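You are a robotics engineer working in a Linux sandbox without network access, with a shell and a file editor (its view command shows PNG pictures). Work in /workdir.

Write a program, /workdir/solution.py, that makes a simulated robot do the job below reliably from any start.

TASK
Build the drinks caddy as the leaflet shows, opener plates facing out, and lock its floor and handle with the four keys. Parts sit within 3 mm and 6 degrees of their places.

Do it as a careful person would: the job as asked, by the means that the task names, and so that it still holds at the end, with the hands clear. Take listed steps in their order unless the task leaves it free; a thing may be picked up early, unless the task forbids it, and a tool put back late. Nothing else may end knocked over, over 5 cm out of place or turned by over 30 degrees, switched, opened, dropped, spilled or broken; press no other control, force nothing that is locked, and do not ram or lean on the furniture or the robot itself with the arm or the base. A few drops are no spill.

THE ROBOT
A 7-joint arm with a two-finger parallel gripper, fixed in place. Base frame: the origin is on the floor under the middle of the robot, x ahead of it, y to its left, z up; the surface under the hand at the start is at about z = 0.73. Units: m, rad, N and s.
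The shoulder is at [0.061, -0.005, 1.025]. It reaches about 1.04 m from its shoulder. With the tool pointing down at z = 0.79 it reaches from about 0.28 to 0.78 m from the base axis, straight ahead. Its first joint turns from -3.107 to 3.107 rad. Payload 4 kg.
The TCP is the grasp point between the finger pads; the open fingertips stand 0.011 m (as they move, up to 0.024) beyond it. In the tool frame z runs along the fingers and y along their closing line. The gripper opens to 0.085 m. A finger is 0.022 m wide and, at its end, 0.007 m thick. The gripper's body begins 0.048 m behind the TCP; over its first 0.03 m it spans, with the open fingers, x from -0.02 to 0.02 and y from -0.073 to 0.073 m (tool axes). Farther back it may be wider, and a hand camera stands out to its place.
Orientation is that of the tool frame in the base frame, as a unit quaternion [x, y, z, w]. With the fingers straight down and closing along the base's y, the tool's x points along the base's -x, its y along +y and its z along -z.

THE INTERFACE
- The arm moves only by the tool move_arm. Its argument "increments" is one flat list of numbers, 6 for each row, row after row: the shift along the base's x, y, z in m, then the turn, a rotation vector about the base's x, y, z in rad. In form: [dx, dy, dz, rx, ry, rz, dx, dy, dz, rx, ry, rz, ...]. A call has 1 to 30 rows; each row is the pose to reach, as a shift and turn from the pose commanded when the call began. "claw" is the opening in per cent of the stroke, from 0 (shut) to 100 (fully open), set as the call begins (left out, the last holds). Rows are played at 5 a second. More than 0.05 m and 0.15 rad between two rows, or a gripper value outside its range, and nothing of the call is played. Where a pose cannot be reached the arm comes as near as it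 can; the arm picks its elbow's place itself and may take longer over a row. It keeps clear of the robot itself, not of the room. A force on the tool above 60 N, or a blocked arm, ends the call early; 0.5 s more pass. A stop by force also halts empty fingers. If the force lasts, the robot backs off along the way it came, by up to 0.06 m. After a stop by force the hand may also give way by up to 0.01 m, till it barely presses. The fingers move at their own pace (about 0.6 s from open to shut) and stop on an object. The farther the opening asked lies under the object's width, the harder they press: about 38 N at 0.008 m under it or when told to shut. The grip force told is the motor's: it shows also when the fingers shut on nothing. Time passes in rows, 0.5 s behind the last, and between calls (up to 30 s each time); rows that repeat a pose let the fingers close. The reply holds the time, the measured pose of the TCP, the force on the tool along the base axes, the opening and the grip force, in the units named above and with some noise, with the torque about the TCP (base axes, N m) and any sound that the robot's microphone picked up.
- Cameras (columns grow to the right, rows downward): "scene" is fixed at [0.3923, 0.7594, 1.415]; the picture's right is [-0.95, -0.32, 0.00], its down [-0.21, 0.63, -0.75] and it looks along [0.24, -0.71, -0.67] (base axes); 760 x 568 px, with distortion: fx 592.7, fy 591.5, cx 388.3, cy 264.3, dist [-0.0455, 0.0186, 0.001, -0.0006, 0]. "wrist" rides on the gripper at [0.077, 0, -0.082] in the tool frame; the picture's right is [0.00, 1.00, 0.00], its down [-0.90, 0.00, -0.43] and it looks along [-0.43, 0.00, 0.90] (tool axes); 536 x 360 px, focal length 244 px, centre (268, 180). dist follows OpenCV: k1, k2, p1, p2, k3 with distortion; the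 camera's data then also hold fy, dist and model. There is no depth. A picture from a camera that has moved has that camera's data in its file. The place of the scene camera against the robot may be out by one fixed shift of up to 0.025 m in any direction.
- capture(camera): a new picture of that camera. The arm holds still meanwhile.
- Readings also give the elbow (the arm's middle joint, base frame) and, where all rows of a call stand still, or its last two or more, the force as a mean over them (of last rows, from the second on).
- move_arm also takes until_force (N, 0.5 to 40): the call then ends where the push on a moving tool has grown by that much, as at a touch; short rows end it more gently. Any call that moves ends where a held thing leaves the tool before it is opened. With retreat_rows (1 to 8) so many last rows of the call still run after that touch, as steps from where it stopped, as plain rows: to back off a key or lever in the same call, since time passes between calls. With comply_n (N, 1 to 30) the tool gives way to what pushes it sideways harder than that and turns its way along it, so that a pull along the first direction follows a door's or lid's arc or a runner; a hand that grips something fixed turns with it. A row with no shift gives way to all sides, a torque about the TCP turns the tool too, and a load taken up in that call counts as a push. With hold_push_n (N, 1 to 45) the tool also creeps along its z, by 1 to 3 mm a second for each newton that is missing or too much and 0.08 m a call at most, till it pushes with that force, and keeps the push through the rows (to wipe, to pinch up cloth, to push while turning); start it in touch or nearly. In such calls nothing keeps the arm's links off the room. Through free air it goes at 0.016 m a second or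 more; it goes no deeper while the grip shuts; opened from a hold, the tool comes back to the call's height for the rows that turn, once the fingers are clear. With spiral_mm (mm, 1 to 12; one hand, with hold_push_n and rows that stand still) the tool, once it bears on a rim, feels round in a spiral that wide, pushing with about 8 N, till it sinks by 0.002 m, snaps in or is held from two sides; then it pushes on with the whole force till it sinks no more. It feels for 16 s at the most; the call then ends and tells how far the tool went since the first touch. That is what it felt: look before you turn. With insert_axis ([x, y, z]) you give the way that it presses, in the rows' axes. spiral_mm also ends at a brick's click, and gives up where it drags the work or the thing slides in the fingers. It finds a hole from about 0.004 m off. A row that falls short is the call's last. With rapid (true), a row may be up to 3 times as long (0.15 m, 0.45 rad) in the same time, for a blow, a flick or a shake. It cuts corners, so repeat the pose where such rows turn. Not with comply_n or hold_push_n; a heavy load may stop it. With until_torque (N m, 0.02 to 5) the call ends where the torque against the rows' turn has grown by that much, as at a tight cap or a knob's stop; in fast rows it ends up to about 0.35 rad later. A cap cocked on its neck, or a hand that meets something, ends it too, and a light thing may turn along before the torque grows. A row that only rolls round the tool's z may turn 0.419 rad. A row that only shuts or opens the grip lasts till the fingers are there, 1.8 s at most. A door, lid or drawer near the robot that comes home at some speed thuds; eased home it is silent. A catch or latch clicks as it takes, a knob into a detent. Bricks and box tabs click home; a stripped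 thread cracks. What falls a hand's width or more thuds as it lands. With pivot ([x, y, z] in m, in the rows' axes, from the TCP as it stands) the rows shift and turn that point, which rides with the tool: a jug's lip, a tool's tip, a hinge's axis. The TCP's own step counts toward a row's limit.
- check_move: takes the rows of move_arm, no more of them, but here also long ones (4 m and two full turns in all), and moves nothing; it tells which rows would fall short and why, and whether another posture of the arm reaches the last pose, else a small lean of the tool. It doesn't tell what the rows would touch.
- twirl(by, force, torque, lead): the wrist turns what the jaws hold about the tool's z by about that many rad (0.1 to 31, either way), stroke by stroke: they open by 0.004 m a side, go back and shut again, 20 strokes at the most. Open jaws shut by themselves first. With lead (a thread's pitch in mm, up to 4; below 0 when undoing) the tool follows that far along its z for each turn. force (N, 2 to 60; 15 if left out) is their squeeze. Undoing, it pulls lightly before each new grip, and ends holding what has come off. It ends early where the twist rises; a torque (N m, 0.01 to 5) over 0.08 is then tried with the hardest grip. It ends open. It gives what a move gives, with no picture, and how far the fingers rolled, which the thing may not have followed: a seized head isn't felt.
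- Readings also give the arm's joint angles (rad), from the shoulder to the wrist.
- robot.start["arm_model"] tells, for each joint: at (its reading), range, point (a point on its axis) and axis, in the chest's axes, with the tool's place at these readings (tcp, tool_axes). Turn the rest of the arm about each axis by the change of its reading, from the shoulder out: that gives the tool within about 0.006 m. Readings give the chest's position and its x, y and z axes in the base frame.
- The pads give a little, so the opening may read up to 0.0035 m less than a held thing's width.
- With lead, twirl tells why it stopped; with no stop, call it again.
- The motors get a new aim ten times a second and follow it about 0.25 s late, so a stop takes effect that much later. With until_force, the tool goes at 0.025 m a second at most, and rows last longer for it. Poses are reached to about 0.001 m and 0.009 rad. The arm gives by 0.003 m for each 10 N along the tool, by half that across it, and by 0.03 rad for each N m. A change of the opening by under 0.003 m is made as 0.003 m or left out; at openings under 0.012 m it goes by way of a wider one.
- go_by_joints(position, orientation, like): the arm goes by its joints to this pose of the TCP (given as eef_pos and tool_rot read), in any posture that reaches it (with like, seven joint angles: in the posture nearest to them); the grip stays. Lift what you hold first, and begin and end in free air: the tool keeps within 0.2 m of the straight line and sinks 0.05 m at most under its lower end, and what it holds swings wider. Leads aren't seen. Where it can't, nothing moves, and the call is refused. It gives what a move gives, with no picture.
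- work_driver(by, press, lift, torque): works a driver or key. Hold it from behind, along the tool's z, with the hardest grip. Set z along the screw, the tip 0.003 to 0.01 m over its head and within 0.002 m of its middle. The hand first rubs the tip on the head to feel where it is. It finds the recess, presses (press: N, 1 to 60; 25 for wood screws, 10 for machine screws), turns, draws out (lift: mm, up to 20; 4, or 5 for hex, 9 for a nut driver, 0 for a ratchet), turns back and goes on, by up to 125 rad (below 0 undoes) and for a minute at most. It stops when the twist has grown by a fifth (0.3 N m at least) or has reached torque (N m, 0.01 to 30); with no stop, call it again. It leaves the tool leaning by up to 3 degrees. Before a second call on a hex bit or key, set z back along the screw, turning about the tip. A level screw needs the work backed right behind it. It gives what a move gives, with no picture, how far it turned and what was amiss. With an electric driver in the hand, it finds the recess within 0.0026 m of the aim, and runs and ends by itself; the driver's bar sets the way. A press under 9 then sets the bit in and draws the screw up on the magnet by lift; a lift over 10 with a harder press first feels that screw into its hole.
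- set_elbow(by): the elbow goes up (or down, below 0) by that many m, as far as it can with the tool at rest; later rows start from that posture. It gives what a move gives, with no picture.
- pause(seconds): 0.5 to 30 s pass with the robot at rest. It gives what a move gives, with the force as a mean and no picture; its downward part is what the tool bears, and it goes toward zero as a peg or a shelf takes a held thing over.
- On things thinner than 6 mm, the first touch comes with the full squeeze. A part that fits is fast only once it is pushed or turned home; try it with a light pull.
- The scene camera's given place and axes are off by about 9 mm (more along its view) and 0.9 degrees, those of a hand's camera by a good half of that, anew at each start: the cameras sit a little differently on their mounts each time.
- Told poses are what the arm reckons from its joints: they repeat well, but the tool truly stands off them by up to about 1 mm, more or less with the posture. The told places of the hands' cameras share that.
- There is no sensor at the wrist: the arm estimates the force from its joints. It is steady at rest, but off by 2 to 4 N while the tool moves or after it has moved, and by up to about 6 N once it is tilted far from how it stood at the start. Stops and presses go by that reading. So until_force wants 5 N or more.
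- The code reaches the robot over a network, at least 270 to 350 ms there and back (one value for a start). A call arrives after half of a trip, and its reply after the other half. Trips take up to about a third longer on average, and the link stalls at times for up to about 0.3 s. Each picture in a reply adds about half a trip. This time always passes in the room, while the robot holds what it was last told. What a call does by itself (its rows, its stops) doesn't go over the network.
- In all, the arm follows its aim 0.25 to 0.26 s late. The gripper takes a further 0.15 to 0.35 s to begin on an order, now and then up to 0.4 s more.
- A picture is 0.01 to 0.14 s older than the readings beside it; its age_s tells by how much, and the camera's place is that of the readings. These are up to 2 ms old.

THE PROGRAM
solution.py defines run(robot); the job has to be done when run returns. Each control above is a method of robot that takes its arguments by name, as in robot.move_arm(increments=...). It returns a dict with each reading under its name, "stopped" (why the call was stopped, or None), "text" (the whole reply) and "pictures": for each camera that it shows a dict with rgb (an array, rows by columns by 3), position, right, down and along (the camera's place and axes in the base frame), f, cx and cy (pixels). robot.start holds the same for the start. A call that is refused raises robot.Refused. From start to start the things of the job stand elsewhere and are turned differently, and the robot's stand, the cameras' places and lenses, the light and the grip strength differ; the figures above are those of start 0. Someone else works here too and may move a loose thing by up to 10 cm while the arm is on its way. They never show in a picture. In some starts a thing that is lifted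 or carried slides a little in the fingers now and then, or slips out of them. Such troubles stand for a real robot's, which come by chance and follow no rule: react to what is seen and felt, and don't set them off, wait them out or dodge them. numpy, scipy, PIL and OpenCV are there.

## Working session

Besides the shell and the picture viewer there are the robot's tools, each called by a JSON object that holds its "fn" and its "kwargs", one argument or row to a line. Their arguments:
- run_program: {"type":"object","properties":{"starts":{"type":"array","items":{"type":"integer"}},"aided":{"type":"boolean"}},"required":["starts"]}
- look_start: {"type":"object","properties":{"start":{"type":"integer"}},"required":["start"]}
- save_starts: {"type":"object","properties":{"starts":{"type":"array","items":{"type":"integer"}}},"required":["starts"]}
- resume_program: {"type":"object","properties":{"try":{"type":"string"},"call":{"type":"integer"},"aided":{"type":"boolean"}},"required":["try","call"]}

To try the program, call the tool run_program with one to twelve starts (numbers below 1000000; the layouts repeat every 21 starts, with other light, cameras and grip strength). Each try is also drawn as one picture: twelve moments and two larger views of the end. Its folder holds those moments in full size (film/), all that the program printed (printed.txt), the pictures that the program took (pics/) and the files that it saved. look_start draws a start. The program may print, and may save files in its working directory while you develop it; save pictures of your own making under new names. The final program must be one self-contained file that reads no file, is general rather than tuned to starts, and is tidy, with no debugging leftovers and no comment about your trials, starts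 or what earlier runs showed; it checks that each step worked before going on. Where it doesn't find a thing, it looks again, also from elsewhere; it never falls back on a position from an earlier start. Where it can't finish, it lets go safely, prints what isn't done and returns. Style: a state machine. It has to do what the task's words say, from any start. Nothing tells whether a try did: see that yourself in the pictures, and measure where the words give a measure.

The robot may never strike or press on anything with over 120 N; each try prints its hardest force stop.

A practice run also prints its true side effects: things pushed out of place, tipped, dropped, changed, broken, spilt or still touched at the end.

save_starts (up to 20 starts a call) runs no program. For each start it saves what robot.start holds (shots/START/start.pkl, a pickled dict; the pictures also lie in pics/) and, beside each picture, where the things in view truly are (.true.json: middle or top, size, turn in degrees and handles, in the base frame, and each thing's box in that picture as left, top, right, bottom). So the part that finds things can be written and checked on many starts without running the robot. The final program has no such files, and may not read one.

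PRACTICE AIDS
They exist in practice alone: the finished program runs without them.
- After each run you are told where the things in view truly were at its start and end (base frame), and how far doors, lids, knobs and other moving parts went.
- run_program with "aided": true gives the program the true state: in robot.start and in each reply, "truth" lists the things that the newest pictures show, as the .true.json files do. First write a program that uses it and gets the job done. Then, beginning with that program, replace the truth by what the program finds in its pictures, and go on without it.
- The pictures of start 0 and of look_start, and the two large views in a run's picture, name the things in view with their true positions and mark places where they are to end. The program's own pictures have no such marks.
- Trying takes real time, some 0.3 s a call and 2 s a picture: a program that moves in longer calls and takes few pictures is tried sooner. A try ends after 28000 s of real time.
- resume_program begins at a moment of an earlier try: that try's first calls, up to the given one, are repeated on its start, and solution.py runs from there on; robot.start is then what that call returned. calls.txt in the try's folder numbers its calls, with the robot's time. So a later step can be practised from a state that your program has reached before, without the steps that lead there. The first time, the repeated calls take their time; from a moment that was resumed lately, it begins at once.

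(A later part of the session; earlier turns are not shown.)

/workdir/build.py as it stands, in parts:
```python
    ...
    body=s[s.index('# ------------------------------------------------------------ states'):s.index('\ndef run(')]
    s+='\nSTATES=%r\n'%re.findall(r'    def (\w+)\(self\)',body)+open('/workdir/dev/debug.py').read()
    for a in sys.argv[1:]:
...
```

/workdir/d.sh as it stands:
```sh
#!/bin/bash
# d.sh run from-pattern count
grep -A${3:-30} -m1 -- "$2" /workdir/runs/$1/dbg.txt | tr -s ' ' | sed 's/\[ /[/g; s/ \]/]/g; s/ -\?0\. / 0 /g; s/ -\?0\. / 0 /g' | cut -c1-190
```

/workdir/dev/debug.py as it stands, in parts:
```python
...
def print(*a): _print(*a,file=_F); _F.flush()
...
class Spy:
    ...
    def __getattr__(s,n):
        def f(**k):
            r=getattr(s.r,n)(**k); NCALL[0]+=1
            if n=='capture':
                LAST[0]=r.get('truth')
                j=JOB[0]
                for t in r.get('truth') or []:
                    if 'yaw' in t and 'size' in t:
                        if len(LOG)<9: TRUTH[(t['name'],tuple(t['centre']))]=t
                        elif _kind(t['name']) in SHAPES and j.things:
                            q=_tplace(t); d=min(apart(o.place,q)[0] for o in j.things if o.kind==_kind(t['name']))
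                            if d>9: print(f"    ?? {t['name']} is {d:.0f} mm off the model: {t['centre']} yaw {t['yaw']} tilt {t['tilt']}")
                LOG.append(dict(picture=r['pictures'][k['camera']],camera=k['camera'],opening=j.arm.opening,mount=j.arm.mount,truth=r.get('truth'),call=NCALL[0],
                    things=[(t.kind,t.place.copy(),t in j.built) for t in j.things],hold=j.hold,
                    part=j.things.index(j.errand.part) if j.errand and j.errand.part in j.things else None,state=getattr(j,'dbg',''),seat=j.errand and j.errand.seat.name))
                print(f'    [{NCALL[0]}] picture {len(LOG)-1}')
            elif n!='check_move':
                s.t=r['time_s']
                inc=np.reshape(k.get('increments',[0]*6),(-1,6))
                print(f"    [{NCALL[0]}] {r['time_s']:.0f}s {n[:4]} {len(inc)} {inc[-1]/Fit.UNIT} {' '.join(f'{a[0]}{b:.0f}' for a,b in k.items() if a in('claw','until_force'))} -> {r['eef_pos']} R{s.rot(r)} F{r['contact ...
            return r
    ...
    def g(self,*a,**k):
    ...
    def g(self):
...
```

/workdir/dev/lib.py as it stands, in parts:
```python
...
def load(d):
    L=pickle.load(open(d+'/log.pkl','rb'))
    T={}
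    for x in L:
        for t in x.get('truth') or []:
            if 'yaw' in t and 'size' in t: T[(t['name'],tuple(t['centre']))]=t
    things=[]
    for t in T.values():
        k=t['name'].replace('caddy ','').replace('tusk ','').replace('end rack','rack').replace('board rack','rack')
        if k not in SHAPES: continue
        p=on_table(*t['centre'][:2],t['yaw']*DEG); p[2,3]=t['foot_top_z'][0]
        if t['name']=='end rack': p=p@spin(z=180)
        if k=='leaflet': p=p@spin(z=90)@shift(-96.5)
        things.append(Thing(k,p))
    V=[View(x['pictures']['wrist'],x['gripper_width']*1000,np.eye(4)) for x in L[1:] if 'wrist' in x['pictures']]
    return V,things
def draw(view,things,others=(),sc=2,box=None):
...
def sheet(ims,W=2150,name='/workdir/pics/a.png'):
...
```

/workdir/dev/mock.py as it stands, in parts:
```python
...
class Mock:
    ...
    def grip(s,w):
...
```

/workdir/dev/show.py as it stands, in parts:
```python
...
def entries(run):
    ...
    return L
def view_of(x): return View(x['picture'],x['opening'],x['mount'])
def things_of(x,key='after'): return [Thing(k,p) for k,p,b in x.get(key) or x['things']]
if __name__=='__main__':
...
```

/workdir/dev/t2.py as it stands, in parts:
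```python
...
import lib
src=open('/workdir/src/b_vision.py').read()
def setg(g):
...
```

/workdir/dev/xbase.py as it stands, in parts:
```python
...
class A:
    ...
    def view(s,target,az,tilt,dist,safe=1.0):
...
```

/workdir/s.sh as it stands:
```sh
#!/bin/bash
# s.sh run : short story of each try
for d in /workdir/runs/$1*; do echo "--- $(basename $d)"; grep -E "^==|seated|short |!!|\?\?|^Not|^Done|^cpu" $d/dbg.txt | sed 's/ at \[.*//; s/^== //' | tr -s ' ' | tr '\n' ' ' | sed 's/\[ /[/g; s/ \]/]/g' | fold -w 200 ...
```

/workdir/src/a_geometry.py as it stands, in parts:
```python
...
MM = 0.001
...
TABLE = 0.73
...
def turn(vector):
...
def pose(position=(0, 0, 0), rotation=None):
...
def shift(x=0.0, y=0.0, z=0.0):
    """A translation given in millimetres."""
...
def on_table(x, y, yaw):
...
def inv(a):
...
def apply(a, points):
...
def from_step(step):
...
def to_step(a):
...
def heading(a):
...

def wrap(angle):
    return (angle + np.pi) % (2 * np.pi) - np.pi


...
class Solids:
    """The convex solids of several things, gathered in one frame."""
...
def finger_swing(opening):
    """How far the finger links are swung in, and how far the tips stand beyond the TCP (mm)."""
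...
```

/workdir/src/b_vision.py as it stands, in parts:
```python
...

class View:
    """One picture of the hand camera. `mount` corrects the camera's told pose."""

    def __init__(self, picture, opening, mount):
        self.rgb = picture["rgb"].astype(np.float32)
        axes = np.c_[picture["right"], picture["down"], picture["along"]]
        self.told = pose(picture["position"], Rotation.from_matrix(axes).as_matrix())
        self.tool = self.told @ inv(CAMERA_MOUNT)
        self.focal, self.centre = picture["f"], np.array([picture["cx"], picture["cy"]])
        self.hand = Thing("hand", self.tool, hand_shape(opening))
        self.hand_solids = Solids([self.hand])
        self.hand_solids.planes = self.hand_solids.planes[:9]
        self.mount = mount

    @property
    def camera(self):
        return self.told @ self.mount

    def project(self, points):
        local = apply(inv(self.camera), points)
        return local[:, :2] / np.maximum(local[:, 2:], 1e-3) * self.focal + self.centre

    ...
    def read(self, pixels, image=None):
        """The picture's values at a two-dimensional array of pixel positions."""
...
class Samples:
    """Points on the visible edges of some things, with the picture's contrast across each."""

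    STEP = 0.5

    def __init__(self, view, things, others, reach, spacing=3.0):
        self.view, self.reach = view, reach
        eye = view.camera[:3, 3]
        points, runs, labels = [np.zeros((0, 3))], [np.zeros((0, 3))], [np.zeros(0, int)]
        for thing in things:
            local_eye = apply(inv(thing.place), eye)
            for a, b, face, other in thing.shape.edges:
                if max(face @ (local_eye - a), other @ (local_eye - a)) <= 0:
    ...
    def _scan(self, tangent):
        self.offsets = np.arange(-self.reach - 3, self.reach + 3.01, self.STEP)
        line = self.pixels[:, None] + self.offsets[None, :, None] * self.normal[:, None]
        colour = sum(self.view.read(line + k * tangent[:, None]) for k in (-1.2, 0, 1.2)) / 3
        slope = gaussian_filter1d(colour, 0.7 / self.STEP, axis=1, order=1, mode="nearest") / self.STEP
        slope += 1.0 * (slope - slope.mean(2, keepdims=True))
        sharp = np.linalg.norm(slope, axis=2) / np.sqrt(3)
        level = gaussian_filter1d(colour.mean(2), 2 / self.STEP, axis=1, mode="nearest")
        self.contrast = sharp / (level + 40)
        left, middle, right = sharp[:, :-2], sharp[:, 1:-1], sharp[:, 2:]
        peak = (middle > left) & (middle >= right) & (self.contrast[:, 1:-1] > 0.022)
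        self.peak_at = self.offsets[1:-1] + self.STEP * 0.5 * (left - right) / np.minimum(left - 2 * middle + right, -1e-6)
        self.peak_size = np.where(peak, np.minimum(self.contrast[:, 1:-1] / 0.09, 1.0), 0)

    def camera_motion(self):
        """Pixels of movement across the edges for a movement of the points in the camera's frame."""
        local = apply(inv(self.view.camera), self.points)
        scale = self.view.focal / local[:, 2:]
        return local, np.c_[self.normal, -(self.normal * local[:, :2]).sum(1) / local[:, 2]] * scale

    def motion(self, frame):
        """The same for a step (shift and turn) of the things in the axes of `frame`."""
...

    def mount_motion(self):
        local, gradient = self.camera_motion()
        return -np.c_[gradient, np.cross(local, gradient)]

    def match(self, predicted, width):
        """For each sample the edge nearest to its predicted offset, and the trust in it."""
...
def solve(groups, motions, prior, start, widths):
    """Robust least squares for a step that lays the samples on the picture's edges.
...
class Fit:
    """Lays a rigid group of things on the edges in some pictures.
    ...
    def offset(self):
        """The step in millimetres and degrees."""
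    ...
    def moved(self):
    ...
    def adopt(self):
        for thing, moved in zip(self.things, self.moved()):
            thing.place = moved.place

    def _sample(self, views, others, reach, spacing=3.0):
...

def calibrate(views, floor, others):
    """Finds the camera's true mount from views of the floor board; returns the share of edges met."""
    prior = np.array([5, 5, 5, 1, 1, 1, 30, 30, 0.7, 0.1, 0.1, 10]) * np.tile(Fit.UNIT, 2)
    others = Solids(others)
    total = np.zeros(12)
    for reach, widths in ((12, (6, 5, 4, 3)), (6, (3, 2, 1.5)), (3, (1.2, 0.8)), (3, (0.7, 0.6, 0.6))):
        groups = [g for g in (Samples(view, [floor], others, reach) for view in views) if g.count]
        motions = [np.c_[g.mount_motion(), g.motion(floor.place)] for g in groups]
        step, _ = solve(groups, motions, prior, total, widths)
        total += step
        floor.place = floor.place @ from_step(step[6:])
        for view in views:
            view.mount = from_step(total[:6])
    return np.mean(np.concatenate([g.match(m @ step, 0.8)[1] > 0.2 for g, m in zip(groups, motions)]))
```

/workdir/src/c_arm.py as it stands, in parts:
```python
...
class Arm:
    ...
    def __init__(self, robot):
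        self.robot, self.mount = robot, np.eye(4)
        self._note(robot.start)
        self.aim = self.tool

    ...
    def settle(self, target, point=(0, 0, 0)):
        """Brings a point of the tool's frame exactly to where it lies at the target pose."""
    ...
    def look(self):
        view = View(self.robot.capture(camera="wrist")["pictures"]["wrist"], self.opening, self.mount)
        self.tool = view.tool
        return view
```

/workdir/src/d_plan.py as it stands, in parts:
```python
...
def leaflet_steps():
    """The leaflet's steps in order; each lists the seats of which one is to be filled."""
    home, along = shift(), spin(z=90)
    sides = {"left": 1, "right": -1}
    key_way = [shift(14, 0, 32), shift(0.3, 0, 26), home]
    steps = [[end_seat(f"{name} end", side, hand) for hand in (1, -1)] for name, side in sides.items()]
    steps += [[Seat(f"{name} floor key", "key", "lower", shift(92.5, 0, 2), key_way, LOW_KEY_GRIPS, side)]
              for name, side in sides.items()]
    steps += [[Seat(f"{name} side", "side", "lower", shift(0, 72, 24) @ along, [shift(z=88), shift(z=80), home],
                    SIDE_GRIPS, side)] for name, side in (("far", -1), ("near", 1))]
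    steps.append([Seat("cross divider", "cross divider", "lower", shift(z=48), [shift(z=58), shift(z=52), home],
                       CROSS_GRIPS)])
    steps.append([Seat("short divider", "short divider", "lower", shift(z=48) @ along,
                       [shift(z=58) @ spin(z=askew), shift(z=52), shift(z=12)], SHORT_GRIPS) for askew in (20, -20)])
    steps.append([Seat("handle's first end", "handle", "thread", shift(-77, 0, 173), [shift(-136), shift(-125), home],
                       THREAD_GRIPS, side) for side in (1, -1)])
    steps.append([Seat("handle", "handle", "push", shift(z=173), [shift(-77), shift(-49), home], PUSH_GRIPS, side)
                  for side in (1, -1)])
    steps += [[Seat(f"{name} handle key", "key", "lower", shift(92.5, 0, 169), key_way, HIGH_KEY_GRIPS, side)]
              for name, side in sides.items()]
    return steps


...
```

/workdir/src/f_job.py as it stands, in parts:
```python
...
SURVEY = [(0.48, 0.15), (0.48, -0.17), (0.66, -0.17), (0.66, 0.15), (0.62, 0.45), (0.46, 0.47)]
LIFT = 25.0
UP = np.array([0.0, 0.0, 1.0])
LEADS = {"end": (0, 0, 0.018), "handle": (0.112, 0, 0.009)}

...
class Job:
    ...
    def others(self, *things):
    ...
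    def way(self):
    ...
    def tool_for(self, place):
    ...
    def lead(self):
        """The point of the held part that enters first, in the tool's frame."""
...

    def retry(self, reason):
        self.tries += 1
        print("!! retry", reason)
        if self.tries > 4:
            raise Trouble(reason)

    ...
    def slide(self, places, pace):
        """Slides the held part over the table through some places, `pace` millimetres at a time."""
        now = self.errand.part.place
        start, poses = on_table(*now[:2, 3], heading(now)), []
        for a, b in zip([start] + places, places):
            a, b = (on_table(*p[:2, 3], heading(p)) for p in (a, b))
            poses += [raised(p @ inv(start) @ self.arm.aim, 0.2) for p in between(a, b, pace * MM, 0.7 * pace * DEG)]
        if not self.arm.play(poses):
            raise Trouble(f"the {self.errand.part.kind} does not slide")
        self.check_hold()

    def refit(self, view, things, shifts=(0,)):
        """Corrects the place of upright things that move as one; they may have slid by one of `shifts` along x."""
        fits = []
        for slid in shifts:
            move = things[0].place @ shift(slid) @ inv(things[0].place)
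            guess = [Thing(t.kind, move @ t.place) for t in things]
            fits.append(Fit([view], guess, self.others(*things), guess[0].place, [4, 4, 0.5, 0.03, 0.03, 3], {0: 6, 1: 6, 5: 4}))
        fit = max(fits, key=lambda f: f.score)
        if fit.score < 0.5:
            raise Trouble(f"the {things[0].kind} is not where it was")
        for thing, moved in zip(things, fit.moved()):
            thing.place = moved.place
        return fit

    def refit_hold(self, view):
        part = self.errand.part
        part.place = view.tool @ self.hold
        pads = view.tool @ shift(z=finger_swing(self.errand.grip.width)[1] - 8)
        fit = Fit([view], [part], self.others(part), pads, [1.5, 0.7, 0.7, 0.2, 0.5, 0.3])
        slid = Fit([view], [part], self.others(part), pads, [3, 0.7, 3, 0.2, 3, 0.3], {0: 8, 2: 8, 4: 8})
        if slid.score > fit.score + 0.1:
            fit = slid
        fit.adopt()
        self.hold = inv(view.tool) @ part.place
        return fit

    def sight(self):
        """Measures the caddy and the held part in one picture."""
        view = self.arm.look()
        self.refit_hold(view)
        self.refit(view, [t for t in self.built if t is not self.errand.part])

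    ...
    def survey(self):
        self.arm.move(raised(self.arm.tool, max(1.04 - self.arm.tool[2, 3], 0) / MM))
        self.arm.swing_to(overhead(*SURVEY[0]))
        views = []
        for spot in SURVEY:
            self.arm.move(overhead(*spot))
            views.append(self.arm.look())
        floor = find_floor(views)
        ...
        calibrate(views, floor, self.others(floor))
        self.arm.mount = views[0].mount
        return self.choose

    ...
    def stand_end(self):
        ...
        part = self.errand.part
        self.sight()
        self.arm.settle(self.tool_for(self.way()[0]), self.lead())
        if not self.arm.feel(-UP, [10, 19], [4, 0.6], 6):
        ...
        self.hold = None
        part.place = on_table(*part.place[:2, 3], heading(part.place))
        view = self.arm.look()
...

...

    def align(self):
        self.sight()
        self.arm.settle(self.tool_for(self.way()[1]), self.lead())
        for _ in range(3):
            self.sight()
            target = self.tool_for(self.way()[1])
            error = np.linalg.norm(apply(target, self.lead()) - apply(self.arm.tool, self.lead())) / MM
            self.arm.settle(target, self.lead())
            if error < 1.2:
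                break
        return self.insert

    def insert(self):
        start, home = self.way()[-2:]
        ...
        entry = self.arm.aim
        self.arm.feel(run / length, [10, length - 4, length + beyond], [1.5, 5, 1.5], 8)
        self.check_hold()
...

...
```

```bash
cd /workdir; python - <<'E'
s=open('src/b_vision.py').read()
a=s.index("        slope = gaussian_filter1d(colour, 0.7"); b=s.index("        left, middle, right")
s=s[:a]+'''        level = gaussian_filter1d(colour.mean(2), 2 / self.STEP, axis=1, mode="nearest")
        self.contrast = self._steepness(colour) / (level + 40)
        sharp = self._steepness(255 * (colour / 255) ** self.GAMMA)
'''+s[b:]
s=s.replace('''    def camera_motion(self):''','''    def _steepness(self, colour):
        slope = gaussian_filter1d(colour, 0.7 / self.STEP, axis=1, order=1, mode="nearest") / self.STEP
        return np.linalg.norm(2 * slope - slope.mean(2, keepdims=True), axis=2) / np.sqrt(3)

    def camera_motion(self):''')
s=s.replace("    STEP = 0.5\n","    STEP, GAMMA = 0.5, 2.4\n")
s=s.replace("np.minimum(self.contrast[:, 1:-1] / 0.09, 1.0), 0)","np.minimum(self.contrast[:, 1:-1] / 0.09, 1.0), 0)")
open('src/b_vision.py','w').write(s)

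s=open('src/f_job.py').read()
a=s.index("    def refit_hold"); b=s.index("    def sight")
s=s[:a]+'''    def refit_hold(self, view, sideways):
        """The part is taken to sit as it was grasped, unless the picture shows that it has slid."""
        part = self.errand.part
        part.place = view.tool @ self.hold
        pads = view.tool @ shift(z=finger_swing(self.errand.grip.width)[1] - 8)
        fit = Fit([view], [part], self.others(part), pads, [0.1, sideways, 0.1, 0.1, 0.08, 0.1])
        slid = Fit([view], [part], self.others(part), pads, [3, sideways, 3, 0.1, 3, 0.1], {0: 8, 2: 8, 4: 8})
        print("    slid?", round(fit.score, 2), round(slid.score, 2), slid.offset)
        if slid.score > fit.score + 0.15:
            fit = slid
        fit.adopt()
        self.hold = inv(view.tool) @ part.place
        return fit

'''+s[b:]
s=s.replace("def sight(self):","def sight(self, sideways=0.05):").replace("self.refit_hold(view)\n","self.refit_hold(view, sideways)\n")
s=s.replace("        self.sight()\n        self.arm.settle(self.tool_for(self.way()[0]), self.lead())","        self.sight(0.7)\n        self.arm.settle(self.tool_for(self.way()[0]), self.lead())")
s=s.replace("[4, 4, 0.5, 0.03, 0.03, 3], {0: 6, 1: 6, 5: 4}))","[4, 4, 0.1 if things[0].kind == 'key' else 0.5, 0.03, 0.03, 3], {0: 6, 1: 6, 5: 4}))")
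a=s.index("    def align(self)"); b=s.index("    def insert(self)")
s=s[:a]+'''    def align(self):
        self.sight(0.05 if self.tries else 0.7)
        for _ in range(3):
            target = self.tool_for(self.way()[1] @ self.nudge())
            error = np.linalg.norm(apply(target, self.lead()) - apply(self.arm.tool, self.lead())) / MM
            self.arm.settle(target, self.lead())
            if error < 2:
                break
            self.sight()
        return self.insert

'''+s[b:]
s=s.replace('''    def retry(self, reason):''','''    def nudge(self):
        a, b = NUDGES[self.tries]
        return shift(0, b, a) if self.errand.part.kind == "handle" else shift(a, b, 0)

    def retry(self, reason):''')
s=s.replace("if self.tries > 4:","if self.tries >= len(NUDGES):")
s=s.replace("LIFT = 25.0\n","LIFT = 25.0\nNUDGES = [(0, 0), (0, 0), (-1.2, 0), (1.2, 0), (0, 1.2), (0, -1.2)]\n")
s=s.replace("[1.5, 5, 1.5], 8)","[1.5, 5, 1.5], 15 if manner == 'lower' else 8)")
open('src/f_job.py','w').write(s)
s=open('src/d_plan.py').read()
s=s.replace("key_way = [shift(14, 0, 32), shift(0.3, 0, 26), home]","key_way = [shift(14, 0, 32), shift(-0.5, 0, 26), shift(-0.5)]")
open('src/d_plan.py','w').write(s)
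E
sed -i 's/"^==|seated|short /"^==|seated|  short /' s.sh; python build.py; cd dev; python mock.py 4 | tail -4; cat > t3.py <<'E'
from show import *
for r in ('015_start1','015_start14','015_start16','015_start4'):
    L=entries(r); V=[view_of(dict(x,mount=np.eye(4))) for x in L[:9]]; T=things_of(L[8],'things'); fl=T[0]
    calibrate(V,fl,T[1:]); o=[]
    for x in L:
        if x['state']=='approach':
            T=things_of(x,'things'); p=T[x['part']]; v=View(x['picture'],x['opening'],V[0].mount)
            o.append(Fit([v],[p],[t for t in T if t is not p],p.place,[4,4,4,.03,.03,3],{0:6,1:6,5:4}).offset[2])
    print(to_step(L[9]['mount'])/Fit.UNIT,to_step(V[0].mount)/Fit.UNIT,round((fl.place[2,3]-TABLE)/MM,2),np.array(o))
E
python t3.py
```

```text
1248 lines

mock 4 254 calls 15 s
[ 0.56 -0.18 -7.94 -0.27 -0.12 -0.03] [ 0.69 -0.02 -8.19 -0.26 -0.14 -0.04] -0.01 [-0.07 -0.24 -0.69 -1.08]
[-2.1  -0.65 -3.61  0.13 -0.28  0.71] [-2.14 -0.57 -3.72  0.14 -0.27  0.71] -0.21 [-0.9  -1.39 -0.99 -1.37]
[ 1.34 -1.18 -6.11  0.38  0.43 -0.  ] [ 1.51 -0.81 -6.55  0.42  0.41  0.  ] -0.29 [ 0.58  0.82 -0.99 -1.09]
[ -0.87  -0.95 -14.1   -0.36  -0.13  -0.31] [ -1.02  -0.93 -14.16  -0.36  -0.1   -0.33] -1.6 [-1.56 -2.27 -2.54]
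```

```bash
cd /workdir/dev; cat > t3.py <<'E'
from show import *
def cal(views,floor,others,fp,zp):
    prior = np.r_[np.array([5, 5, 9, 1, 1, 1, 30, 30, zp, 0.1, 0.1, 10]) * np.tile(Fit.UNIT, 2),fp]
    others = Solids(others); total = np.zeros(13); f0=views[0].focal
    for reach, widths in ((12, (6, 5, 4, 3)), (6, (3, 2, 1.5)), (3, (1.2, 0.8)), (3, (0.7, 0.6, 0.6))):
        groups = [g for g in (Samples(view, [floor], others, reach) for view in views) if g.count]
        motions = [np.c_[g.mount_motion(), g.motion(floor.place),((g.pixels-g.view.centre)*g.normal).sum(1)] for g in groups]
        step, N = solve(groups, motions, prior, total, widths); total += step
        floor.place = floor.place @ from_step(step[6:12])
        for view in views: view.mount = from_step(total[:6]); view.focal=f0*(1+total[12])
    res=np.concatenate([(g.match(m@step,.8)[0]-m@step)[g.match(m@step,.8)[1]>.2] for g,m in zip(groups,motions)])
    return total[12]*100,np.sqrt(np.linalg.inv(N)[12,12])*100,res.std()
for r in ('015_start1','015_start14','015_start16','015_start4'):
  L=entries(r)
  for fp,zp in((1e-5,.7),(.02,.7),(.02,.1)):
    V=[view_of(dict(x,mount=np.eye(4))) for x in L[:9]]; T=things_of(L[8],'things'); fl=T[0]; fl.place[2,3]=TABLE
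    e=cal(V,fl,T[1:],fp,zp); o=[]
    for x in L:
        if x['state']=='approach':
            T=things_of(x,'things'); p=T[x['part']]; v=View(x['picture'],x['opening'],V[0].mount); v.focal=V[0].focal
            o.append(Fit([v],[p],[t for t in T if t is not p],p.place,[4,4,4,.03,.03,3],{0:6,1:6,5:4}).offset[2])
    print(np.round(e,2),to_step(V[0].mount)/Fit.UNIT,round((fl.place[2,3]-TABLE)/MM,2),np.array(o))
E
python t3.py; grep -A2 "u6" ../runs/015_start*/dbg.txt | grep -E "u6|c32" | sed 's/.*start//; s/dbg.*->//; s/R\[.*F/F/; s/T\[.*//' | tr '\n' ' '
```

```text
[0.   0.   0.26] [ 0.69  0.02 -8.26 -0.25 -0.14 -0.04] 0.06 [ 0.02 -0.16 -0.62 -1.02]
[0.12 0.04 0.26] [ 0.69 -0.07 -8.46 -0.26 -0.14 -0.04] -0.15 [-0.05 -0.23 -0.66 -1.06]
[0.12 0.04 0.25] [ 0.7   0.   -8.57 -0.25 -0.14 -0.04] -0.02 [ 0.09 -0.09 -0.56 -0.96]
[0.   0.   0.34] [-2.14 -0.56 -3.74  0.14 -0.27  0.71] -0.19 [-0.88 -1.35 -0.97 -1.36]
[0.6  0.04 0.3 ] [-2.26 -0.94 -4.92  0.11 -0.26  0.7 ] -0.89 [-1.   -2.23 -1.05 -1.43]
[0.57 0.04 0.31] [-2.2  -0.55 -5.57  0.15 -0.26  0.7 ] -0.09 [-0.18 -1.18 -0.41 -0.79]
[-0.    0.    0.32] [ 1.53 -0.69 -6.77  0.43  0.41  0.  ] -0.05 [ 0.84  1.07 -0.79 -0.9 ]
[-0.07  0.04  0.32] [ 1.53 -0.64 -6.64  0.44  0.41  0.  ] 0.04 [ 0.85  1.09 -0.78 -0.88]
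[-0.07  0.04  0.33] [ 1.53 -0.66 -6.61  0.44  0.41  0.  ] 0.0 [ 0.82  1.06 -0.8  -0.91]
[0.   0.   0.28] [ -1.    -0.79 -14.41  -0.35  -0.1   -0.33] -1.33 [-1.28 -1.96 -2.31]
[0.31 0.04 0.28] [ -1.05  -0.96 -15.06  -0.36  -0.1   -0.33] -1.7 [-1.26 -1.93 -2.32]
[0.27 0.04 0.28] [ -0.94  -0.17 -16.35  -0.28  -0.1   -0.32] -0.17 [ 0.27 -0.38 -1.06]
1/ [0.584, 0.1987, 0.9188] F[0.0, 0.6, -3.1]  1/ [0.5841, 0.1988, 0.919] F[0.3, 0.3, -0.1]  1/ [0.5366, -0.0593, 0.9195] F[0.2, -0.5, -2.5]  1/ [0.5368, -0.0593, 0.9198] F[0.5, 0.2, -0.1]  14/ [0.5508, 0.3625, 0.9193] F[-1.0, 0.3, -0.8]  14/ [0.5508, 0.3626, 0.9193] F[-1.3, 0.4, 0.5]  14/ [0.5367, 0.1024, 0.9194] F[-0.3, -0.5, -1.3]  14/ [0.5367, 0.1024, 0.9195] F[-0.7, -0.4, 0.1]  16/ [0.5189, 0.1784, 0.9193] F[-0.1, -2.3, -0.7]  16/ [0.5191, 0.1785, 0.9196] F[0.2, -2.1, 1.3]  16/ [0.5224, -0.0843, 0.9199] F[0.8, -1.0, -2.1]  16/ [0.5225, -0.0843, 0.92] F[1.1, -1.3, -0.7]  4/ [0.5542, 0.3754, 0.918] F[0.1, -2.5, -0.4]  4/ [0.5543, 0.3754, 0.9182] F[-0.3, -2.5, 0.9]  4/ [0.56, 0.1136, 0.9178] F[0.1, -1.1, -0.3]  4/ [0.56, 0.1137, 0.9179] F[0.3, -1.2, 1.4]  
```

```bash
cd /workdir; python - <<'E'
s=open('src/b_vision.py').read()
s=s.replace('''class View:
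    """One picture of the hand camera. `mount` corrects the camera's told pose."""

    def __init__(self, picture, opening, mount):''','''class Lens:
    """Corrections to the hand camera's told pose and focal length."""

    def __init__(self):
        self.mount, self.zoom = np.eye(4), 1.0


class View:
    """One picture of the hand camera."""

    def __init__(self, picture, opening, lens):''')
s=s.replace("        self.mount = mount\n","        self.lens = lens\n").replace("return self.told @ self.mount","return self.told @ self.lens.mount")
s=s.replace("* self.focal + self.centre","* self.focal * self.lens.zoom + self.centre")
s=s.replace('''    def mount_motion(self):
        local, gradient = self.camera_motion()
        return -np.c_[gradient, np.cross(local, gradient)]''','''    def lens_motion(self):
        """The same for a step of the camera on its mount and a change of its focal length."""
        local, gradient = self.camera_motion()
        return np.c_[-gradient, -np.cross(local, gradient), ((self.pixels - self.view.centre) * self.normal).sum(1)]''')
a=s.index("def calibrate(")
s=s[:a]+'''def calibrate(views, floor, others):
    """Corrects the views' lens and the floor's place together; returns the share of edges met."""
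    prior = np.r_[np.array([5, 5, 9, 1, 1, 1]) * Fit.UNIT, 0.005, np.array([30, 30, 0.15, 0.05, 0.05, 10]) * Fit.UNIT]
    lens, others = views[0].lens, Solids(others)
    total = np.r_[to_step(lens.mount), lens.zoom - 1, np.zeros(6)]
    for reach, widths in ((12, (6, 5, 4, 3)), (6, (3, 2, 1.5)), (3, (1.2, 0.8)), (3, (0.7, 0.6, 0.6))):
        groups = [g for g in (Samples(view, [floor], others, reach) for view in views) if g.count]
        motions = [np.c_[g.lens_motion(), g.motion(floor.place)] for g in groups]
        step, _ = solve(groups, motions, prior, total, widths)
        total += step
        floor.place = floor.place @ from_step(step[7:])
        lens.mount, lens.zoom = from_step(total[:6]), 1 + total[6]
    floor.place = levelled(floor.place)
    return np.mean(np.concatenate([g.match(m @ step, 0.8)[1] > 0.2 for g, m in zip(groups, motions)]))
'''
open('src/b_vision.py','w').write(s)
s=open('src/a_geometry.py').read()
s=s.replace('''def wrap(angle):''','''def levelled(a, height=TABLE):
    """The upright pose at a given height that is nearest to a."""
    return pose((a[0, 3], a[1, 3], height), turn([0, 0, heading(a)]))


def wrap(angle):''')
open('src/a_geometry.py','w').write(s)
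s=open('src/c_arm.py').read()
s=s.replace("self.robot, self.mount = robot, np.eye(4)","self.robot, self.lens = robot, Lens()").replace("self.opening, self.mount)","self.opening, self.lens)")
open('src/c_arm.py','w').write(s)
s=open('src/f_job.py').read()
s=s.replace("        self.arm.mount = views[0].mount\n","")
s=s.replace("            thing.place = moved.place\n        return fit","            thing.place = levelled(moved.place, thing.place[2, 3])\n        return fit")
s=s.replace("on_table(*part.place[:2, 3], heading(part.place))","levelled(part.place)").replace("on_table(*now[:2, 3], heading(now))","levelled(now)").replace("on_table(*p[:2, 3], heading(p))","levelled(p)")
open('src/f_job.py','w').write(s)
s=open('dev/debug.py').read()
s=s.replace("mount=j.arm.mount,","mount=j.arm.lens.mount,zoom=j.arm.lens.zoom,")
open('dev/debug.py','w').write(s)
s=open('dev/lib.py').read()
s=s.replace("    V=[View(x['pictures']['wrist'],x['gripper_width']*1000,np.eye(4))","    ln=Lens(); V=[View(x['pictures']['wrist'],x['gripper_width']*1000,ln)")
open('dev/lib.py','w').write(s)
s=open('dev/show.py').read()
s=s.replace("def view_of(x): return View(x['picture'],x['opening'],x['mount'])","def view_of(x):\n    ln=Lens(); ln.mount=x['mount']; ln.zoom=x.get('zoom',1); return View(x['picture'],x['opening'],ln)")
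open('dev/show.py','w').write(s)
E
python build.py; cd dev; python mock.py 4 | tail -4
```

```text
1260 lines

mock 4 246 calls 15 s
```

{"fn": "run_program", "kwargs": {
  "starts": [22,35,37,25],
  "aided": true
}}

```text
start 22: the program ran to its end; ended at 109 s after 58 calls; force stops 0; side effects: caddy end1 is still touched; picture: runs/016_start22/film.png
truly, at the start (base frame, m): caddy floor middle [0.56, 0.07, 0.742], turned -102.0 degrees; caddy end middle [0.49, 0.378, 0.844], turned 89.0 degrees; caddy side middle [0.491, 0.434, 0.774], turned -91.0 degrees; cross divider middle [0.492, 0.486, 0.762], turned -91.0 degrees; caddy end middle [0.614, -0.124, 0.844], turned -93.0 degrees; caddy side middle [0.611, -0.18, 0.774], turned -93.0 degrees; short divider middle [0.608, -0.232, 0.762], turned -93.0 degrees; caddy handle middle [0.643, 0.368, 0.739], turned -80.0 degrees; tusk key middle [0.44, 0.31, 0.751], turned 69.0 degrees; tusk key middle [0.374, 0.329, 0.751], turned 132.0 degrees; tusk key middle [0.424, 0.031, 0.751], turned 42.0 degrees; tusk key middle [0.349, -0.051, 0.751], turned 25.0 degrees; key block middle [0.368, 0.12, 0.742], turned -90.0 degrees; caddy leaflet middle [0.813, 0.158, 0.863], turned -89.0 degrees; end rack middle [0.491, 0.43, 0.743], turned -91.0 degrees; board rack middle [0.611, -0.176, 0.743], turned -93.0 degrees
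truly, at the end (base frame, m): caddy floor middle [0.562, 0.068, 0.742], turned -104.0 degrees; caddy end middle [0.581, 0.143, 0.836], turned 76.0 degrees; caddy side middle [0.491, 0.434, 0.774], turned -91.0 degrees; cross divider middle [0.492, 0.486, 0.762], turned -91.0 degrees; caddy end middle [0.535, -0.06, 0.836], turned -95.0 degrees; caddy side middle [0.611, -0.18, 0.774], turned -93.0 degrees; short divider middle [0.608, -0.232, 0.762], turned -93.0 degrees; caddy handle middle [0.643, 0.368, 0.739], turned -80.0 degrees; tusk key middle [0.44, 0.31, 0.751], turned 69.0 degrees; tusk key middle [0.374, 0.329, 0.751], turned 132.0 degrees; tusk key middle [0.424, 0.031, 0.751], turned 42.0 degrees; tusk key middle [0.349, -0.051, 0.751], turned 25.0 degrees; board rack middle [0.611, -0.176, 0.743], turned -93.0 degrees; key block middle [0.368, 0.12, 0.742], turned -90.0 degrees; caddy leaflet middle [0.813, 0.158, 0.863], turned -89.0 degrees; oil bottle middle [0.658, -0.43, 0.767], turned -90.0 degrees
Not done: the arm did not get to its pose (None)

start 35: the program ran to its end; ended at 286 s after 165 calls; force stops 0; side effects: caddy side0 is still touched; picture: runs/016_start35/film.png
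truly, at the start (base frame, m): caddy floor middle [0.545, 0.233, 0.742], turned 85.0 degrees; caddy end middle [0.571, 0.424, 0.844], turned 105.0 degrees; caddy side middle [0.556, 0.478, 0.774], turned -75.0 degrees; cross divider middle [0.542, 0.528, 0.762], turned -75.0 degrees; caddy end middle [0.549, -0.092, 0.844], turned -94.0 degrees; caddy side middle [0.546, -0.148, 0.774], turned -94.0 degrees; short divider middle [0.542, -0.2, 0.762], turned -94.0 degrees; caddy handle middle [0.675, 0.085, 0.739], turned -93.0 degrees; tusk key middle [0.423, 0.503, 0.751], turned -101.0 degrees; tusk key middle [0.361, 0.16, 0.751], turned 21.0 degrees; tusk key middle [0.42, -0.126, 0.751], turned -112.0 degrees; tusk key middle [0.405, 0.455, 0.751], turned -73.0 degrees; key block middle [0.418, 0.17, 0.742], turned -90.0 degrees; end rack middle [0.557, 0.474, 0.743], turned -75.0 degrees
truly, at the end (base frame, m): caddy floor middle [0.548, 0.236, 0.742], turned 85.0 degrees; caddy end middle [0.555, 0.314, 0.836], turned 85.0 degrees; caddy side middle [0.62, 0.236, 0.826], turned -5.0 degrees; cross divider middle [0.542, 0.528, 0.762], turned -75.0 degrees; caddy end middle [0.54, 0.159, 0.836], turned -95.0 degrees; caddy side middle [0.546, -0.148, 0.774], turned -94.0 degrees; short divider middle [0.542, -0.2, 0.762], turned -94.0 degrees; caddy handle middle [0.675, 0.085, 0.739], turned -93.0 degrees; tusk key middle [0.539, 0.143, 0.753], turned -95.0 degrees; tusk key middle [0.361, 0.16, 0.751], turned 21.0 degrees; tusk key middle [0.405, 0.455, 0.751], turned -73.0 degrees; caddy leaflet middle [0.863, 0.211, 0.863], turned -84.0 degrees; key block middle [0.418, 0.17, 0.742], turned -90.0 degrees; end rack middle [0.557, 0.474, 0.743],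 turned -75.0 degrees; board rack middle [0.546, -0.144, 0.743], turned -94.0 degrees
Not done: the far side stops 51 mm short

start 37: the program ran to its end; ended at 316 s after 187 calls; force stops 0; side effects: caddy side0 is still touched; caddy end0 is still touched; picture: runs/016_start37/film.png
truly, at the start (base frame, m): caddy floor middle [0.52, 0.049, 0.742], turned -91.0 degrees; caddy end middle [0.591, 0.328, 0.844], turned 85.0 degrees; caddy side middle [0.596, 0.384, 0.774], turned -95.0 degrees; cross divider middle [0.601, 0.436, 0.762], turned -95.0 degrees; caddy end middle [0.576, -0.167, 0.844], turned -111.0 degrees; caddy side middle [0.556, -0.219, 0.774], turned -111.0 degrees; short divider middle [0.537, -0.268, 0.762], turned -111.0 degrees; caddy handle middle [0.637, 0.152, 0.739], turned 87.0 degrees; tusk key middle [0.413, 0.238, 0.751], turned 57.0 degrees; tusk key middle [0.452, -0.14, 0.751], turned -149.0 degrees; tusk key middle [0.397, -0.222, 0.751], turned 28.0 degrees; tusk key middle [0.413, -0.096, 0.751], turned -128.0 degrees; board rack middle [0.557, -0.216, 0.743], turned -111.0 degrees; key block middle [0.368, 0.07, 0.742], turned -90.0 degrees; caddy leaflet middle [0.793, -0.022, 0.863], turned -96.0 degrees
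truly, at the end (base frame, m): caddy floor middle [0.526, 0.055, 0.742], turned -94.0 degrees; caddy end middle [0.531, 0.138, 0.836], turned 86.0 degrees; caddy side middle [0.455, 0.074, 0.827], turned -3.0 degrees; cross divider middle [0.601, 0.436, 0.762], turned -95.0 degrees; caddy end middle [0.521, -0.023, 0.836], turned -94.0 degrees; short divider middle [0.537, -0.268, 0.762], turned -111.0 degrees; caddy handle middle [0.637, 0.152, 0.739], turned 87.0 degrees; tusk key middle [0.532, 0.148, 0.754], turned 86.0 degrees; tusk key middle [0.452, -0.14, 0.751], turned -149.0 degrees; tusk key middle [0.413, -0.096, 0.751], turned -128.0 degrees; key block middle [0.368, 0.07, 0.742], turned -90.0 degrees; end rack middle [0.596, 0.38, 0.743], turned -95.0 degrees; board rack middle [0.557, -0.216, 0.743], turned -111.0 degrees; caddy leaflet middle [0.793, -0.022, 0.863], turned -96.0 degrees
Not done: the near side stops 41 mm short

start 25: the program ran to its end; ended at 224 s after 145 calls; force stops 0; side effects: caddy key3 is still touched; picture: runs/016_start25/film.png
truly, at the start (base frame, m): caddy floor middle [0.558, 0.245, 0.742], turned -90.0 degrees; caddy end middle [0.564, 0.441, 0.844], turned 84.0 degrees; caddy side middle [0.57, 0.497, 0.774], turned -96.0 degrees; cross divider middle [0.576, 0.549, 0.762], turned -96.0 degrees; caddy end middle [0.577, -0.023, 0.844], turned -87.0 degrees; caddy side middle [0.58, -0.079, 0.774], turned -87.0 degrees; short divider middle [0.583, -0.131, 0.762], turned -87.0 degrees; caddy handle middle [0.69, 0.212, 0.739], turned -81.0 degrees; tusk key middle [0.432, 0.413, 0.751], turned 130.0 degrees; tusk key middle [0.564, 0.038, 0.751], turned -167.0 degrees; tusk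 key middle [0.383, 0.047, 0.751], turned -106.0 degrees; tusk key middle [0.472, 0.07, 0.751], turned 2.0 degrees; key block middle [0.418, 0.22, 0.742], turned -90.0 degrees
truly, at the end (base frame, m): caddy floor middle [0.565, 0.251, 0.742], turned -93.0 degrees; caddy end middle [0.568, 0.329, 0.836], turned 87.0 degrees; caddy side middle [0.57, 0.497, 0.774], turned -96.0 degrees; cross divider middle [0.576, 0.548, 0.762], turned -96.0 degrees; caddy end middle [0.562, 0.171, 0.836], turned -93.0 degrees; caddy side middle [0.58, -0.079, 0.774], turned -87.0 degrees; short divider middle [0.583, -0.131, 0.762], turned -87.0 degrees; caddy handle middle [0.69, 0.212, 0.739], turned -81.0 degrees; tusk key middle [0.432, 0.413, 0.751], turned 130.0 degrees; tusk key middle [0.564, 0.038, 0.751], turned -167.0 degrees; tusk key middle [0.383, 0.047, 0.751], turned -106.0 degrees; tusk key middle [0.57, 0.347, 0.775], turned 87.0 degrees; end rack middle [0.57, 0.493, 0.743], turned -96.0 degrees; key block middle [0.418, 0.22, 0.742], turned -90.0 degrees; caddy leaflet middle [0.874, 0.269, 0.863], turned -79.0 degrees; board rack middle [0.58, -0.075, 0.743], turned -87.0 degrees
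Not done: the left floor key stops 24 mm short
```

```bash
cd /workdir; ./s.sh 016; tail -9 runs/016_start22/dbg.txt | tr -s ' '| cut -c1-190;  ./d.sh 016_start25 "left floor key" 50 | tail -46 | grep -v picture | head -36
```

```text
--- 016_start22
left end: end  seated 0.9 155 [0.39 0.27 1.2 0.25 0.06 0.11] right end: end !! trouble in carry : the arm did not get to its pose (None) Not done: the arm did not get to its pose (None) cpu 2 
--- 016_start25
left end: end  seated 0.89 154 [0.36 0.2 0.4 0.02 -0. -0.14] right end: end  ?? caddy floor is 10 mm off the model: [0.563, 0.25, 0.742] yaw -93.0 tilt 0  ?? caddy end is 10 mm off the model: [0.567, 0.327, 0.836] yaw 87.0 tilt 0 !! retry the right end does not go on its tenon  seated 0.91 157 [0.41 -0.39 0.92 -0.31 0.15 -0.34] left floor key: key  ?? tusk key is 12 mm off the model: [0.569, 0.346, 0.776] yaw 88.0 tilt 0  short 24.1 !! retry the left floor key stops 24 mm short  short 23.9 !! retry the left floor key stops 24 mm short  short 24.4 !! retry the left floor key stops 24 mm short  short 24.1 !! retry the left floor key stops 24 mm short  short 24.2 !! retry the left floor key stops 24 mm short  short 24.4 !! retry the left floor key stops 24 mm short !! trouble in insert : the left floor key stops 24 mm short Not done: the left floor key stops 24 mm short cpu 5 
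--- 016_start35
left end: end  seated 0.88 145 [0.49 0.52 -0.02 -0.07 0.04 -0.16] right end: end  seated 0.9 147 [1.25 -0.88 0.69 -0.17 -0.13 0.2] left floor key: key  ?? tusk key is 16 mm off the model: [0.555, 0.323, 0.778] yaw 85.0 tilt 0  short 0.6  seated 1.0 47 [-0.35 0.04 -0.72 0.37 -0.06 0.41] right floor key: key  ?? tusk key is 17 mm off the model: [0.535, 0.139, 0.778] yaw -95.0 tilt 0  short 0.7  seated 0.93 33 [-0.95 -0.15 -1.15 -0.24 -0.3 0.7] far side: side  ?? caddy side is 9 mm off the model: [0.617, 0.225, 0.87] yaw -6.0 tilt 0  short 37.1 !! retry the far side stops 37 mm short  ?? caddy side is 16 mm off the model: [0.618, 0.236, 0.865] yaw -6.0 tilt 30  ?? caddy side is 40 mm off the model: [0.621, 0.243, 0.866] yaw -5.0 tilt 30  ?? caddy side is 38 mm off the model: [0.62, 0.236, 0.862] yaw -5.0 tilt 22  ?? caddy side is 36 mm off the model: [0.619, 0.225, 0.859] yaw -5.0 tilt 14  short 43.4 !! retry the far side stops 43 mm short  ?? caddy side is 11 mm off the model: [0.619, 0.231, 0.856] yaw -5.0 tilt 30  ?? caddy side is 33 mm off the model: [0.618, 0.231, 0.856] yaw -5.0 tilt 17  short 52.1 !! retry the far side stops 52 mm short  ?? caddy side is 26 mm off the model: [0.618, 0.238, 0.854] yaw -5.0 tilt 34  ?? caddy side is 51 mm off the model: [0.621, 0.238, 0.854] yaw -5.0 tilt 34  ?? caddy side is 50 mm off the model: [0.621, 0.237, 0.855] yaw -5.0 tilt 34  short 51.8 !! retry the far side stops 52 mm short  ?? caddy side is 25 mm off the model: [0.622, 0.237, 0.854] yaw -5.0 tilt 35  short 51.5 !! retry the far side stops 51 mm short  ?? caddy side is 26 mm off the model: [0.62, 0.238, 0.854] yaw -5.0 tilt 35  ?? caddy side is 51 mm off the model: [0.62, 0.236, 0.855] yaw -5.0 tilt 35  short 50.9 !! retry the far side stops 51 mm short !! trouble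 in insert : the far side stops 51 mm short Not done: the far side stops 51 mm short cpu 6 
--- 016_start37
left end: end  seated 0.85 153 [0.73 -1.83 -0.17 -0.77 -0.03 -0.12] right end: end  seated 0.89 143 [1.27 0.06 1.99 -0.55 0.33 -0.21] left floor key: key  ?? tusk key is 16 mm off the model: [0.531, 0.139, 0.778] yaw 87.0 tilt 1  short 0.2  seated 0.92 43 [-1.13 -0.63 -0.77 -0.48 0.5 0.22] right floor key: key  ?? tusk key is 14 mm off the model: [0.522, -0.047, 0.779] yaw -94.0 tilt 1  short 0.1  seated 0.89 32 [-1.3 -0.09 -1.15 0.24 -0.41 0.36] far side: side  ?? caddy side is 9 mm off the model: [0.598, 0.044, 0.87] yaw -2.0 tilt 0  short 75.6 !! retry the far side stops 76 mm short  short -0.1  seated 0.9 133 [-0.75 0.04 -0.5 0.12 0.32 -0.03] near side: side  short 75.5 !! retry the near side stops 76 mm short  short 37.7 !! retry the near side stops 38 mm short  ?? caddy side is 15 mm off the model: [0.455, 0.062, 0.866] yaw -3.0 tilt 32  ?? caddy side is 30 mm off the model: [0.456, 0.056, 0.864] yaw -4.0 tilt 13  ?? caddy side is 9 mm off the model: [0.455, 0.055, 0.869] yaw -4.0 tilt 0  short 44.1 !! retry the near side stops 44 mm short  ?? caddy side is 17 mm off the model: [0.456, 0.068, 0.861] yaw -4.0 tilt 35  ?? caddy side is 45 mm off the model: [0.454, 0.072, 0.862] yaw -4.0 tilt 34  short 43.7 !! retry the near side stops 44 mm short  ?? caddy side is 12 mm off the model: [0.453, 0.073, 0.864] yaw -4.0 tilt 35  ?? caddy side is 44 mm off the model: [0.454, 0.071, 0.864] yaw -4.0 tilt 35  short 42.1 !! retry the near side stops 42 mm short  ?? caddy side is 11 mm off the model: [0.454, 0.071, 0.865] yaw -4.0 tilt 35  ?? caddy side is 45 mm off the model: [0.454, 0.073, 0.865] yaw -3.0 tilt 35  short 41.3 !! retry the near side stops 41 mm short !! trouble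 in insert : the near side stops 41 mm short Not done: the near side stops 41 mm short cpu 7 
 [54] 104s move 1 [0. 0. 0. 0. 0. 0.] c0 -> [0.6144, -0.1244, 0.9273] R[-0. -0.1 -0.1] F[-1.5, 0.5, -0.2] T[-0.14, -0.24, -0.21] w17.9 el1.34 
 [55] 105s move 3 [ 0. 0. 25. 0. 0. -0.] -> [0.6142, -0.125, 0.9511] R[0. 0.1 0.1] F[-0.5, 0.0, -6.0] T[-0.1, -0.1, -0.11] w17.9 el1.34 
 carry
 [56] 106s move 1 [ 0.03 -0.35 19.16 0. 0.03 0.03] -> [0.6139, -0.1251, 0.9715] R[0. 0. 0.] F[0.7, -1.7, -4.9] T[0.24, 0.11, -0.11] w17.9 el1.35 
 [57] 108s move 4 [-78.17 65.13 -0.12 -0. 0. -1.9 ] -> [0.5357, -0.0601, 0.9719] R[-0.1 -0.1 -2.2] F[1.7, -0.7, -4.8] T[-0.07, 0.11, -0.11] w17.9 el1.40 
 [58] 109s move 2 [ 0.07 0.06 -38.54 0.04 0.03 0.08] -> [0.5362, -0.0599, 0.9419] R[0. 0. 0.] F[-3.8, -0.2, 14.6] T[0.01, 0.38, -0.02] w17.9 el1.39 
!! trouble in carry : the arm did not get to its pose (None)
Not done: the arm did not get to its pose (None)
cpu 2
 refit key x1 score 0.97 n79 off [0.85 -0.92 -0.12 0 0 -0.27] sd [0.12 0.04 0.09 0.03 0.03 0.38]
 [78] 146s move 1 [0.93 -0.98 0.06 0 0 -0.] -> [0.4884, 0.0689, 0.8195] R[0.1 0.1 -0.1] F[-0.8, 1.0, 1.4] T[-0.25, -0.04, -0.22] w42.6 el1.30 
 take
 [79] 149s move 8 [0. 0 -40. 0 0 0.] u12 -> [0.4887, 0.0696, 0.7794] R[0. 0 0.] F[0.3, -0.2, 2.9] T[-0.08, -0.08, -0.13] w42.6 el1.28 
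 [80] 151s move 1 [0. 0 0 0 0 0.] c0 -> [0.4887, 0.0697, 0.7799] R[0. -0.1 0.] F[0.3, -0.1, 3.2] T[-0.08, -0.09, -0.12] w28.1 el1.28 
 [81] 152s move 3 [0. 0 25. 0 0 -0.] -> [0.4885, 0.0696, 0.8045] R[0. 0 0.] F[0.4, -0.6, -0.3] T[-0.13, 0.29, -0.37] w28.1 el1.29 
 carry
 [82] 154s move 3 [6.39 -6.68 67.37 0.65 -3.16 4.27] -> [0.4949, 0.0631, 0.873] R[0.5 -3.3 4.] F[0.3, 0.2, -0.1] T[-0.07, 0.1, -0.33] w28.1 el1.33 
 [83] 155s move 1 [-16.43 -12.31 11.97 1.11 2.74 -0.59] -> [0.479, 0.0509, 0.8843] R[1.4 2.6 -0.4] F[0.7, -0.3, 0.9] T[0.01, 0.16, -0.29] w28.1 el1.34 
 [84] 157s move 4 [-28.9 83.9 55.36 16.07 -5.43 8.11] -> [0.4491, 0.1349, 0.9394] R[15.5 -5.3 8.] F[0.4, -1.2, -0.1] T[0.05, 0.01, -0.25] w28.1 el1.38 
 [85] 161s move 16 [-11.24 223.25 44.85 -21.59 -14.96 108.4] -> [0.4386, 0.3575, 0.9844] R[-21.6 -14.7 108.4] F[-0.4, -0.7, 1.1] T[0.15, 0.14, -0.04] w28.1 el1.34 
 [86] 163s move 5 [118.24 31.84 -57.13 -1.29 -0.63 -17.72] -> [0.5569, 0.3897, 0.9269] R[-1.2 -0.2 -17.5] F[-0.6, -0.4, 0.7] T[0.04, 0.01, 0.03] w28.1 el1.20 
 [87] 165s move 4 [18.76 -6.92 -100.03 0.93 -2.78 -15.76] -> [0.5754, 0.3828, 0.8281] R[1. -3.2 -15.8] F[-0.2, 0.8, 1.7] T[-0.13, 0.12, -0.14] w28.1 el1.11 
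 [88] 166s move 1 [-4.55 -10.3 -14.02 4.68 4.82 -2.45] -> [0.5705, 0.3731, 0.8137] R[4.7 5.1 -2.3] F[0.3, 0.3, 1.3] T[-0.12, 0.12, -0.08] w28.1 el1.13 
 align
 slid? 0.46 1.0 [-4.16 0.77 0.29 0.06 -0.58 -0.06]
 refit_hold key x1 score 1.00 n72 off [-4.16 0.77 0.29 0.06 -0.58 -0.06] sd [0.27 0.05 0.32 0.09 0.35 0.09]
 refit floor x3 score 0.99 n178 off [-0.02 -0.1 -0.21 0.02 0.01 -0.31] sd [0.08 0.08 0.11 0.03 0.03 0.05]
 [90] 168s move 1 [-0.44 -10.92 -7.43 0.56 -0.15 -0.39] -> [0.57, 0.3609, 0.8056] R[0.5 -0.3 -0.5] F[0.1, 0.7, 1.2] T[-0.01, 0.1, -0.16] w28.1 el1.14 
 [91] 168s move 1 [0.07 0.26 0.13 0 0 0.] -> [0.5702, 0.3619, 0.8053] R[-0.2 0.1 -0.1] F[-0.6, 1.1, 1.1] T[-0.05, 0.07, -0.13] w28.1 el1.14 
 ?? tusk key is 12 mm off the model: [0.569, 0.346, 0.776] yaw 88.0 tilt 0
 slid? 0.82 0.83 [1.55 -0.02 -1.8 0.03 0.23 -0.02]
 refit_hold key x1 score 0.82 n72 off [0.04 -0.04 0.01 0.04 0 0.] sd [0.07 0.04 0.08 0.09 0.08 0.1]
 refit floor x3 score 0.98 n202 off [-0.23 -0.12 -0.11 0.01 0 -0.] sd [0.07 0.08 0.1 0.03 0.03 0.05]
 [93] 170s move 1 [0.35 -0.22 0.22 0 0 -0.] -> [0.5706, 0.3616, 0.8057] R[0.2 -0.1 0.1] F[-0.3, 1.2, 1.2] T[-0.03, 0.09, -0.13] w28.1 el1.14 
 slid? 0.86 0.81 [1.34 0.03 -1.59 -0.03 0.02 -0.02]
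 refit_hold key x1 score 0.86 n72 off [-0. 0.02 -0.01 -0.04 -0.02 -0.] sd [0.07 0.04 0.08 0.09 0.08 0.09]
 refit floor x3 score 0.99 n201 off [0.07 -0.01 -0.07 0.01 0 0.] sd [0.07 0.07 0.1 0.03 0.03 0.05]
 [95] 172s move 1 [-0.04 0.07 0.09 0 0 0.] -> [0.5706, 0.3616, 0.8057] R[0. 0 0.] F[-0.3, 1.2, 1.1] T[-0.03, 0.09, -0.14] w28.1 el1.14 
 slid? 0.88 0.85 [-1.55 0.03 2.03 -0.03 -1. -0.03]
 refit_hold key x1 score 0.88 n72 off [0. -0.01 -0.01 -0.01 -0.02 0.01] sd [0.07 0.04 0.08 0.09 0.08 0.09]
 refit floor x3 score 0.99 n201 off [0. -0.01 -0.01 0.01 0 0.01] sd [0.07 0.07 0.1 0.03 0.03 0.05]
 insert
 [97] 175s move 14 [0. 0 -28. 0 0 0.] u15 -> [0.5706, 0.3625, 0.8041] R[-0.2 0.2 -0.] F[-0.3, 0.0, 3.6] T[0.07, 0.29, -0.3] w28.1 el1.14 stopped in row 10: the force on the tool changed by a
 short 24.1
!! retry the left floor key stops 24 mm short
```

```bash
cd /workdir/dev; grep -n "picture" ../runs/016_start25/dbg.txt | sed -n '21,25p' | tr -s ' ' | tr '\n' ' '; cat > t1.py <<'E'
from show import *
L=entries('016_start25'); ims=[]
k=[i for i,x in enumerate(L) if x['state']=='align'][0]
for i,key in ((k-1,'after'),(k,'things'),(k,'after'),(k+1,'after')):
    x=L[i]; v=view_of(x); ims.append(draw(v,things_of(x,key),sc=4,box=(200,90,336,270)))
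print(to_step(L[k]['mount'])/Fit.UNIT,L[k]['zoom'])
sheet(ims,2200)
E
python t1.py
```

```text
123: [77] picture 20 139: [89] picture 21 146: [92] picture 22 151: [94] picture 23 156: [96] picture 24 [ 0.58 10.75  3.44  0.08 -0.25 -0.12] 0.9993480888854623
```

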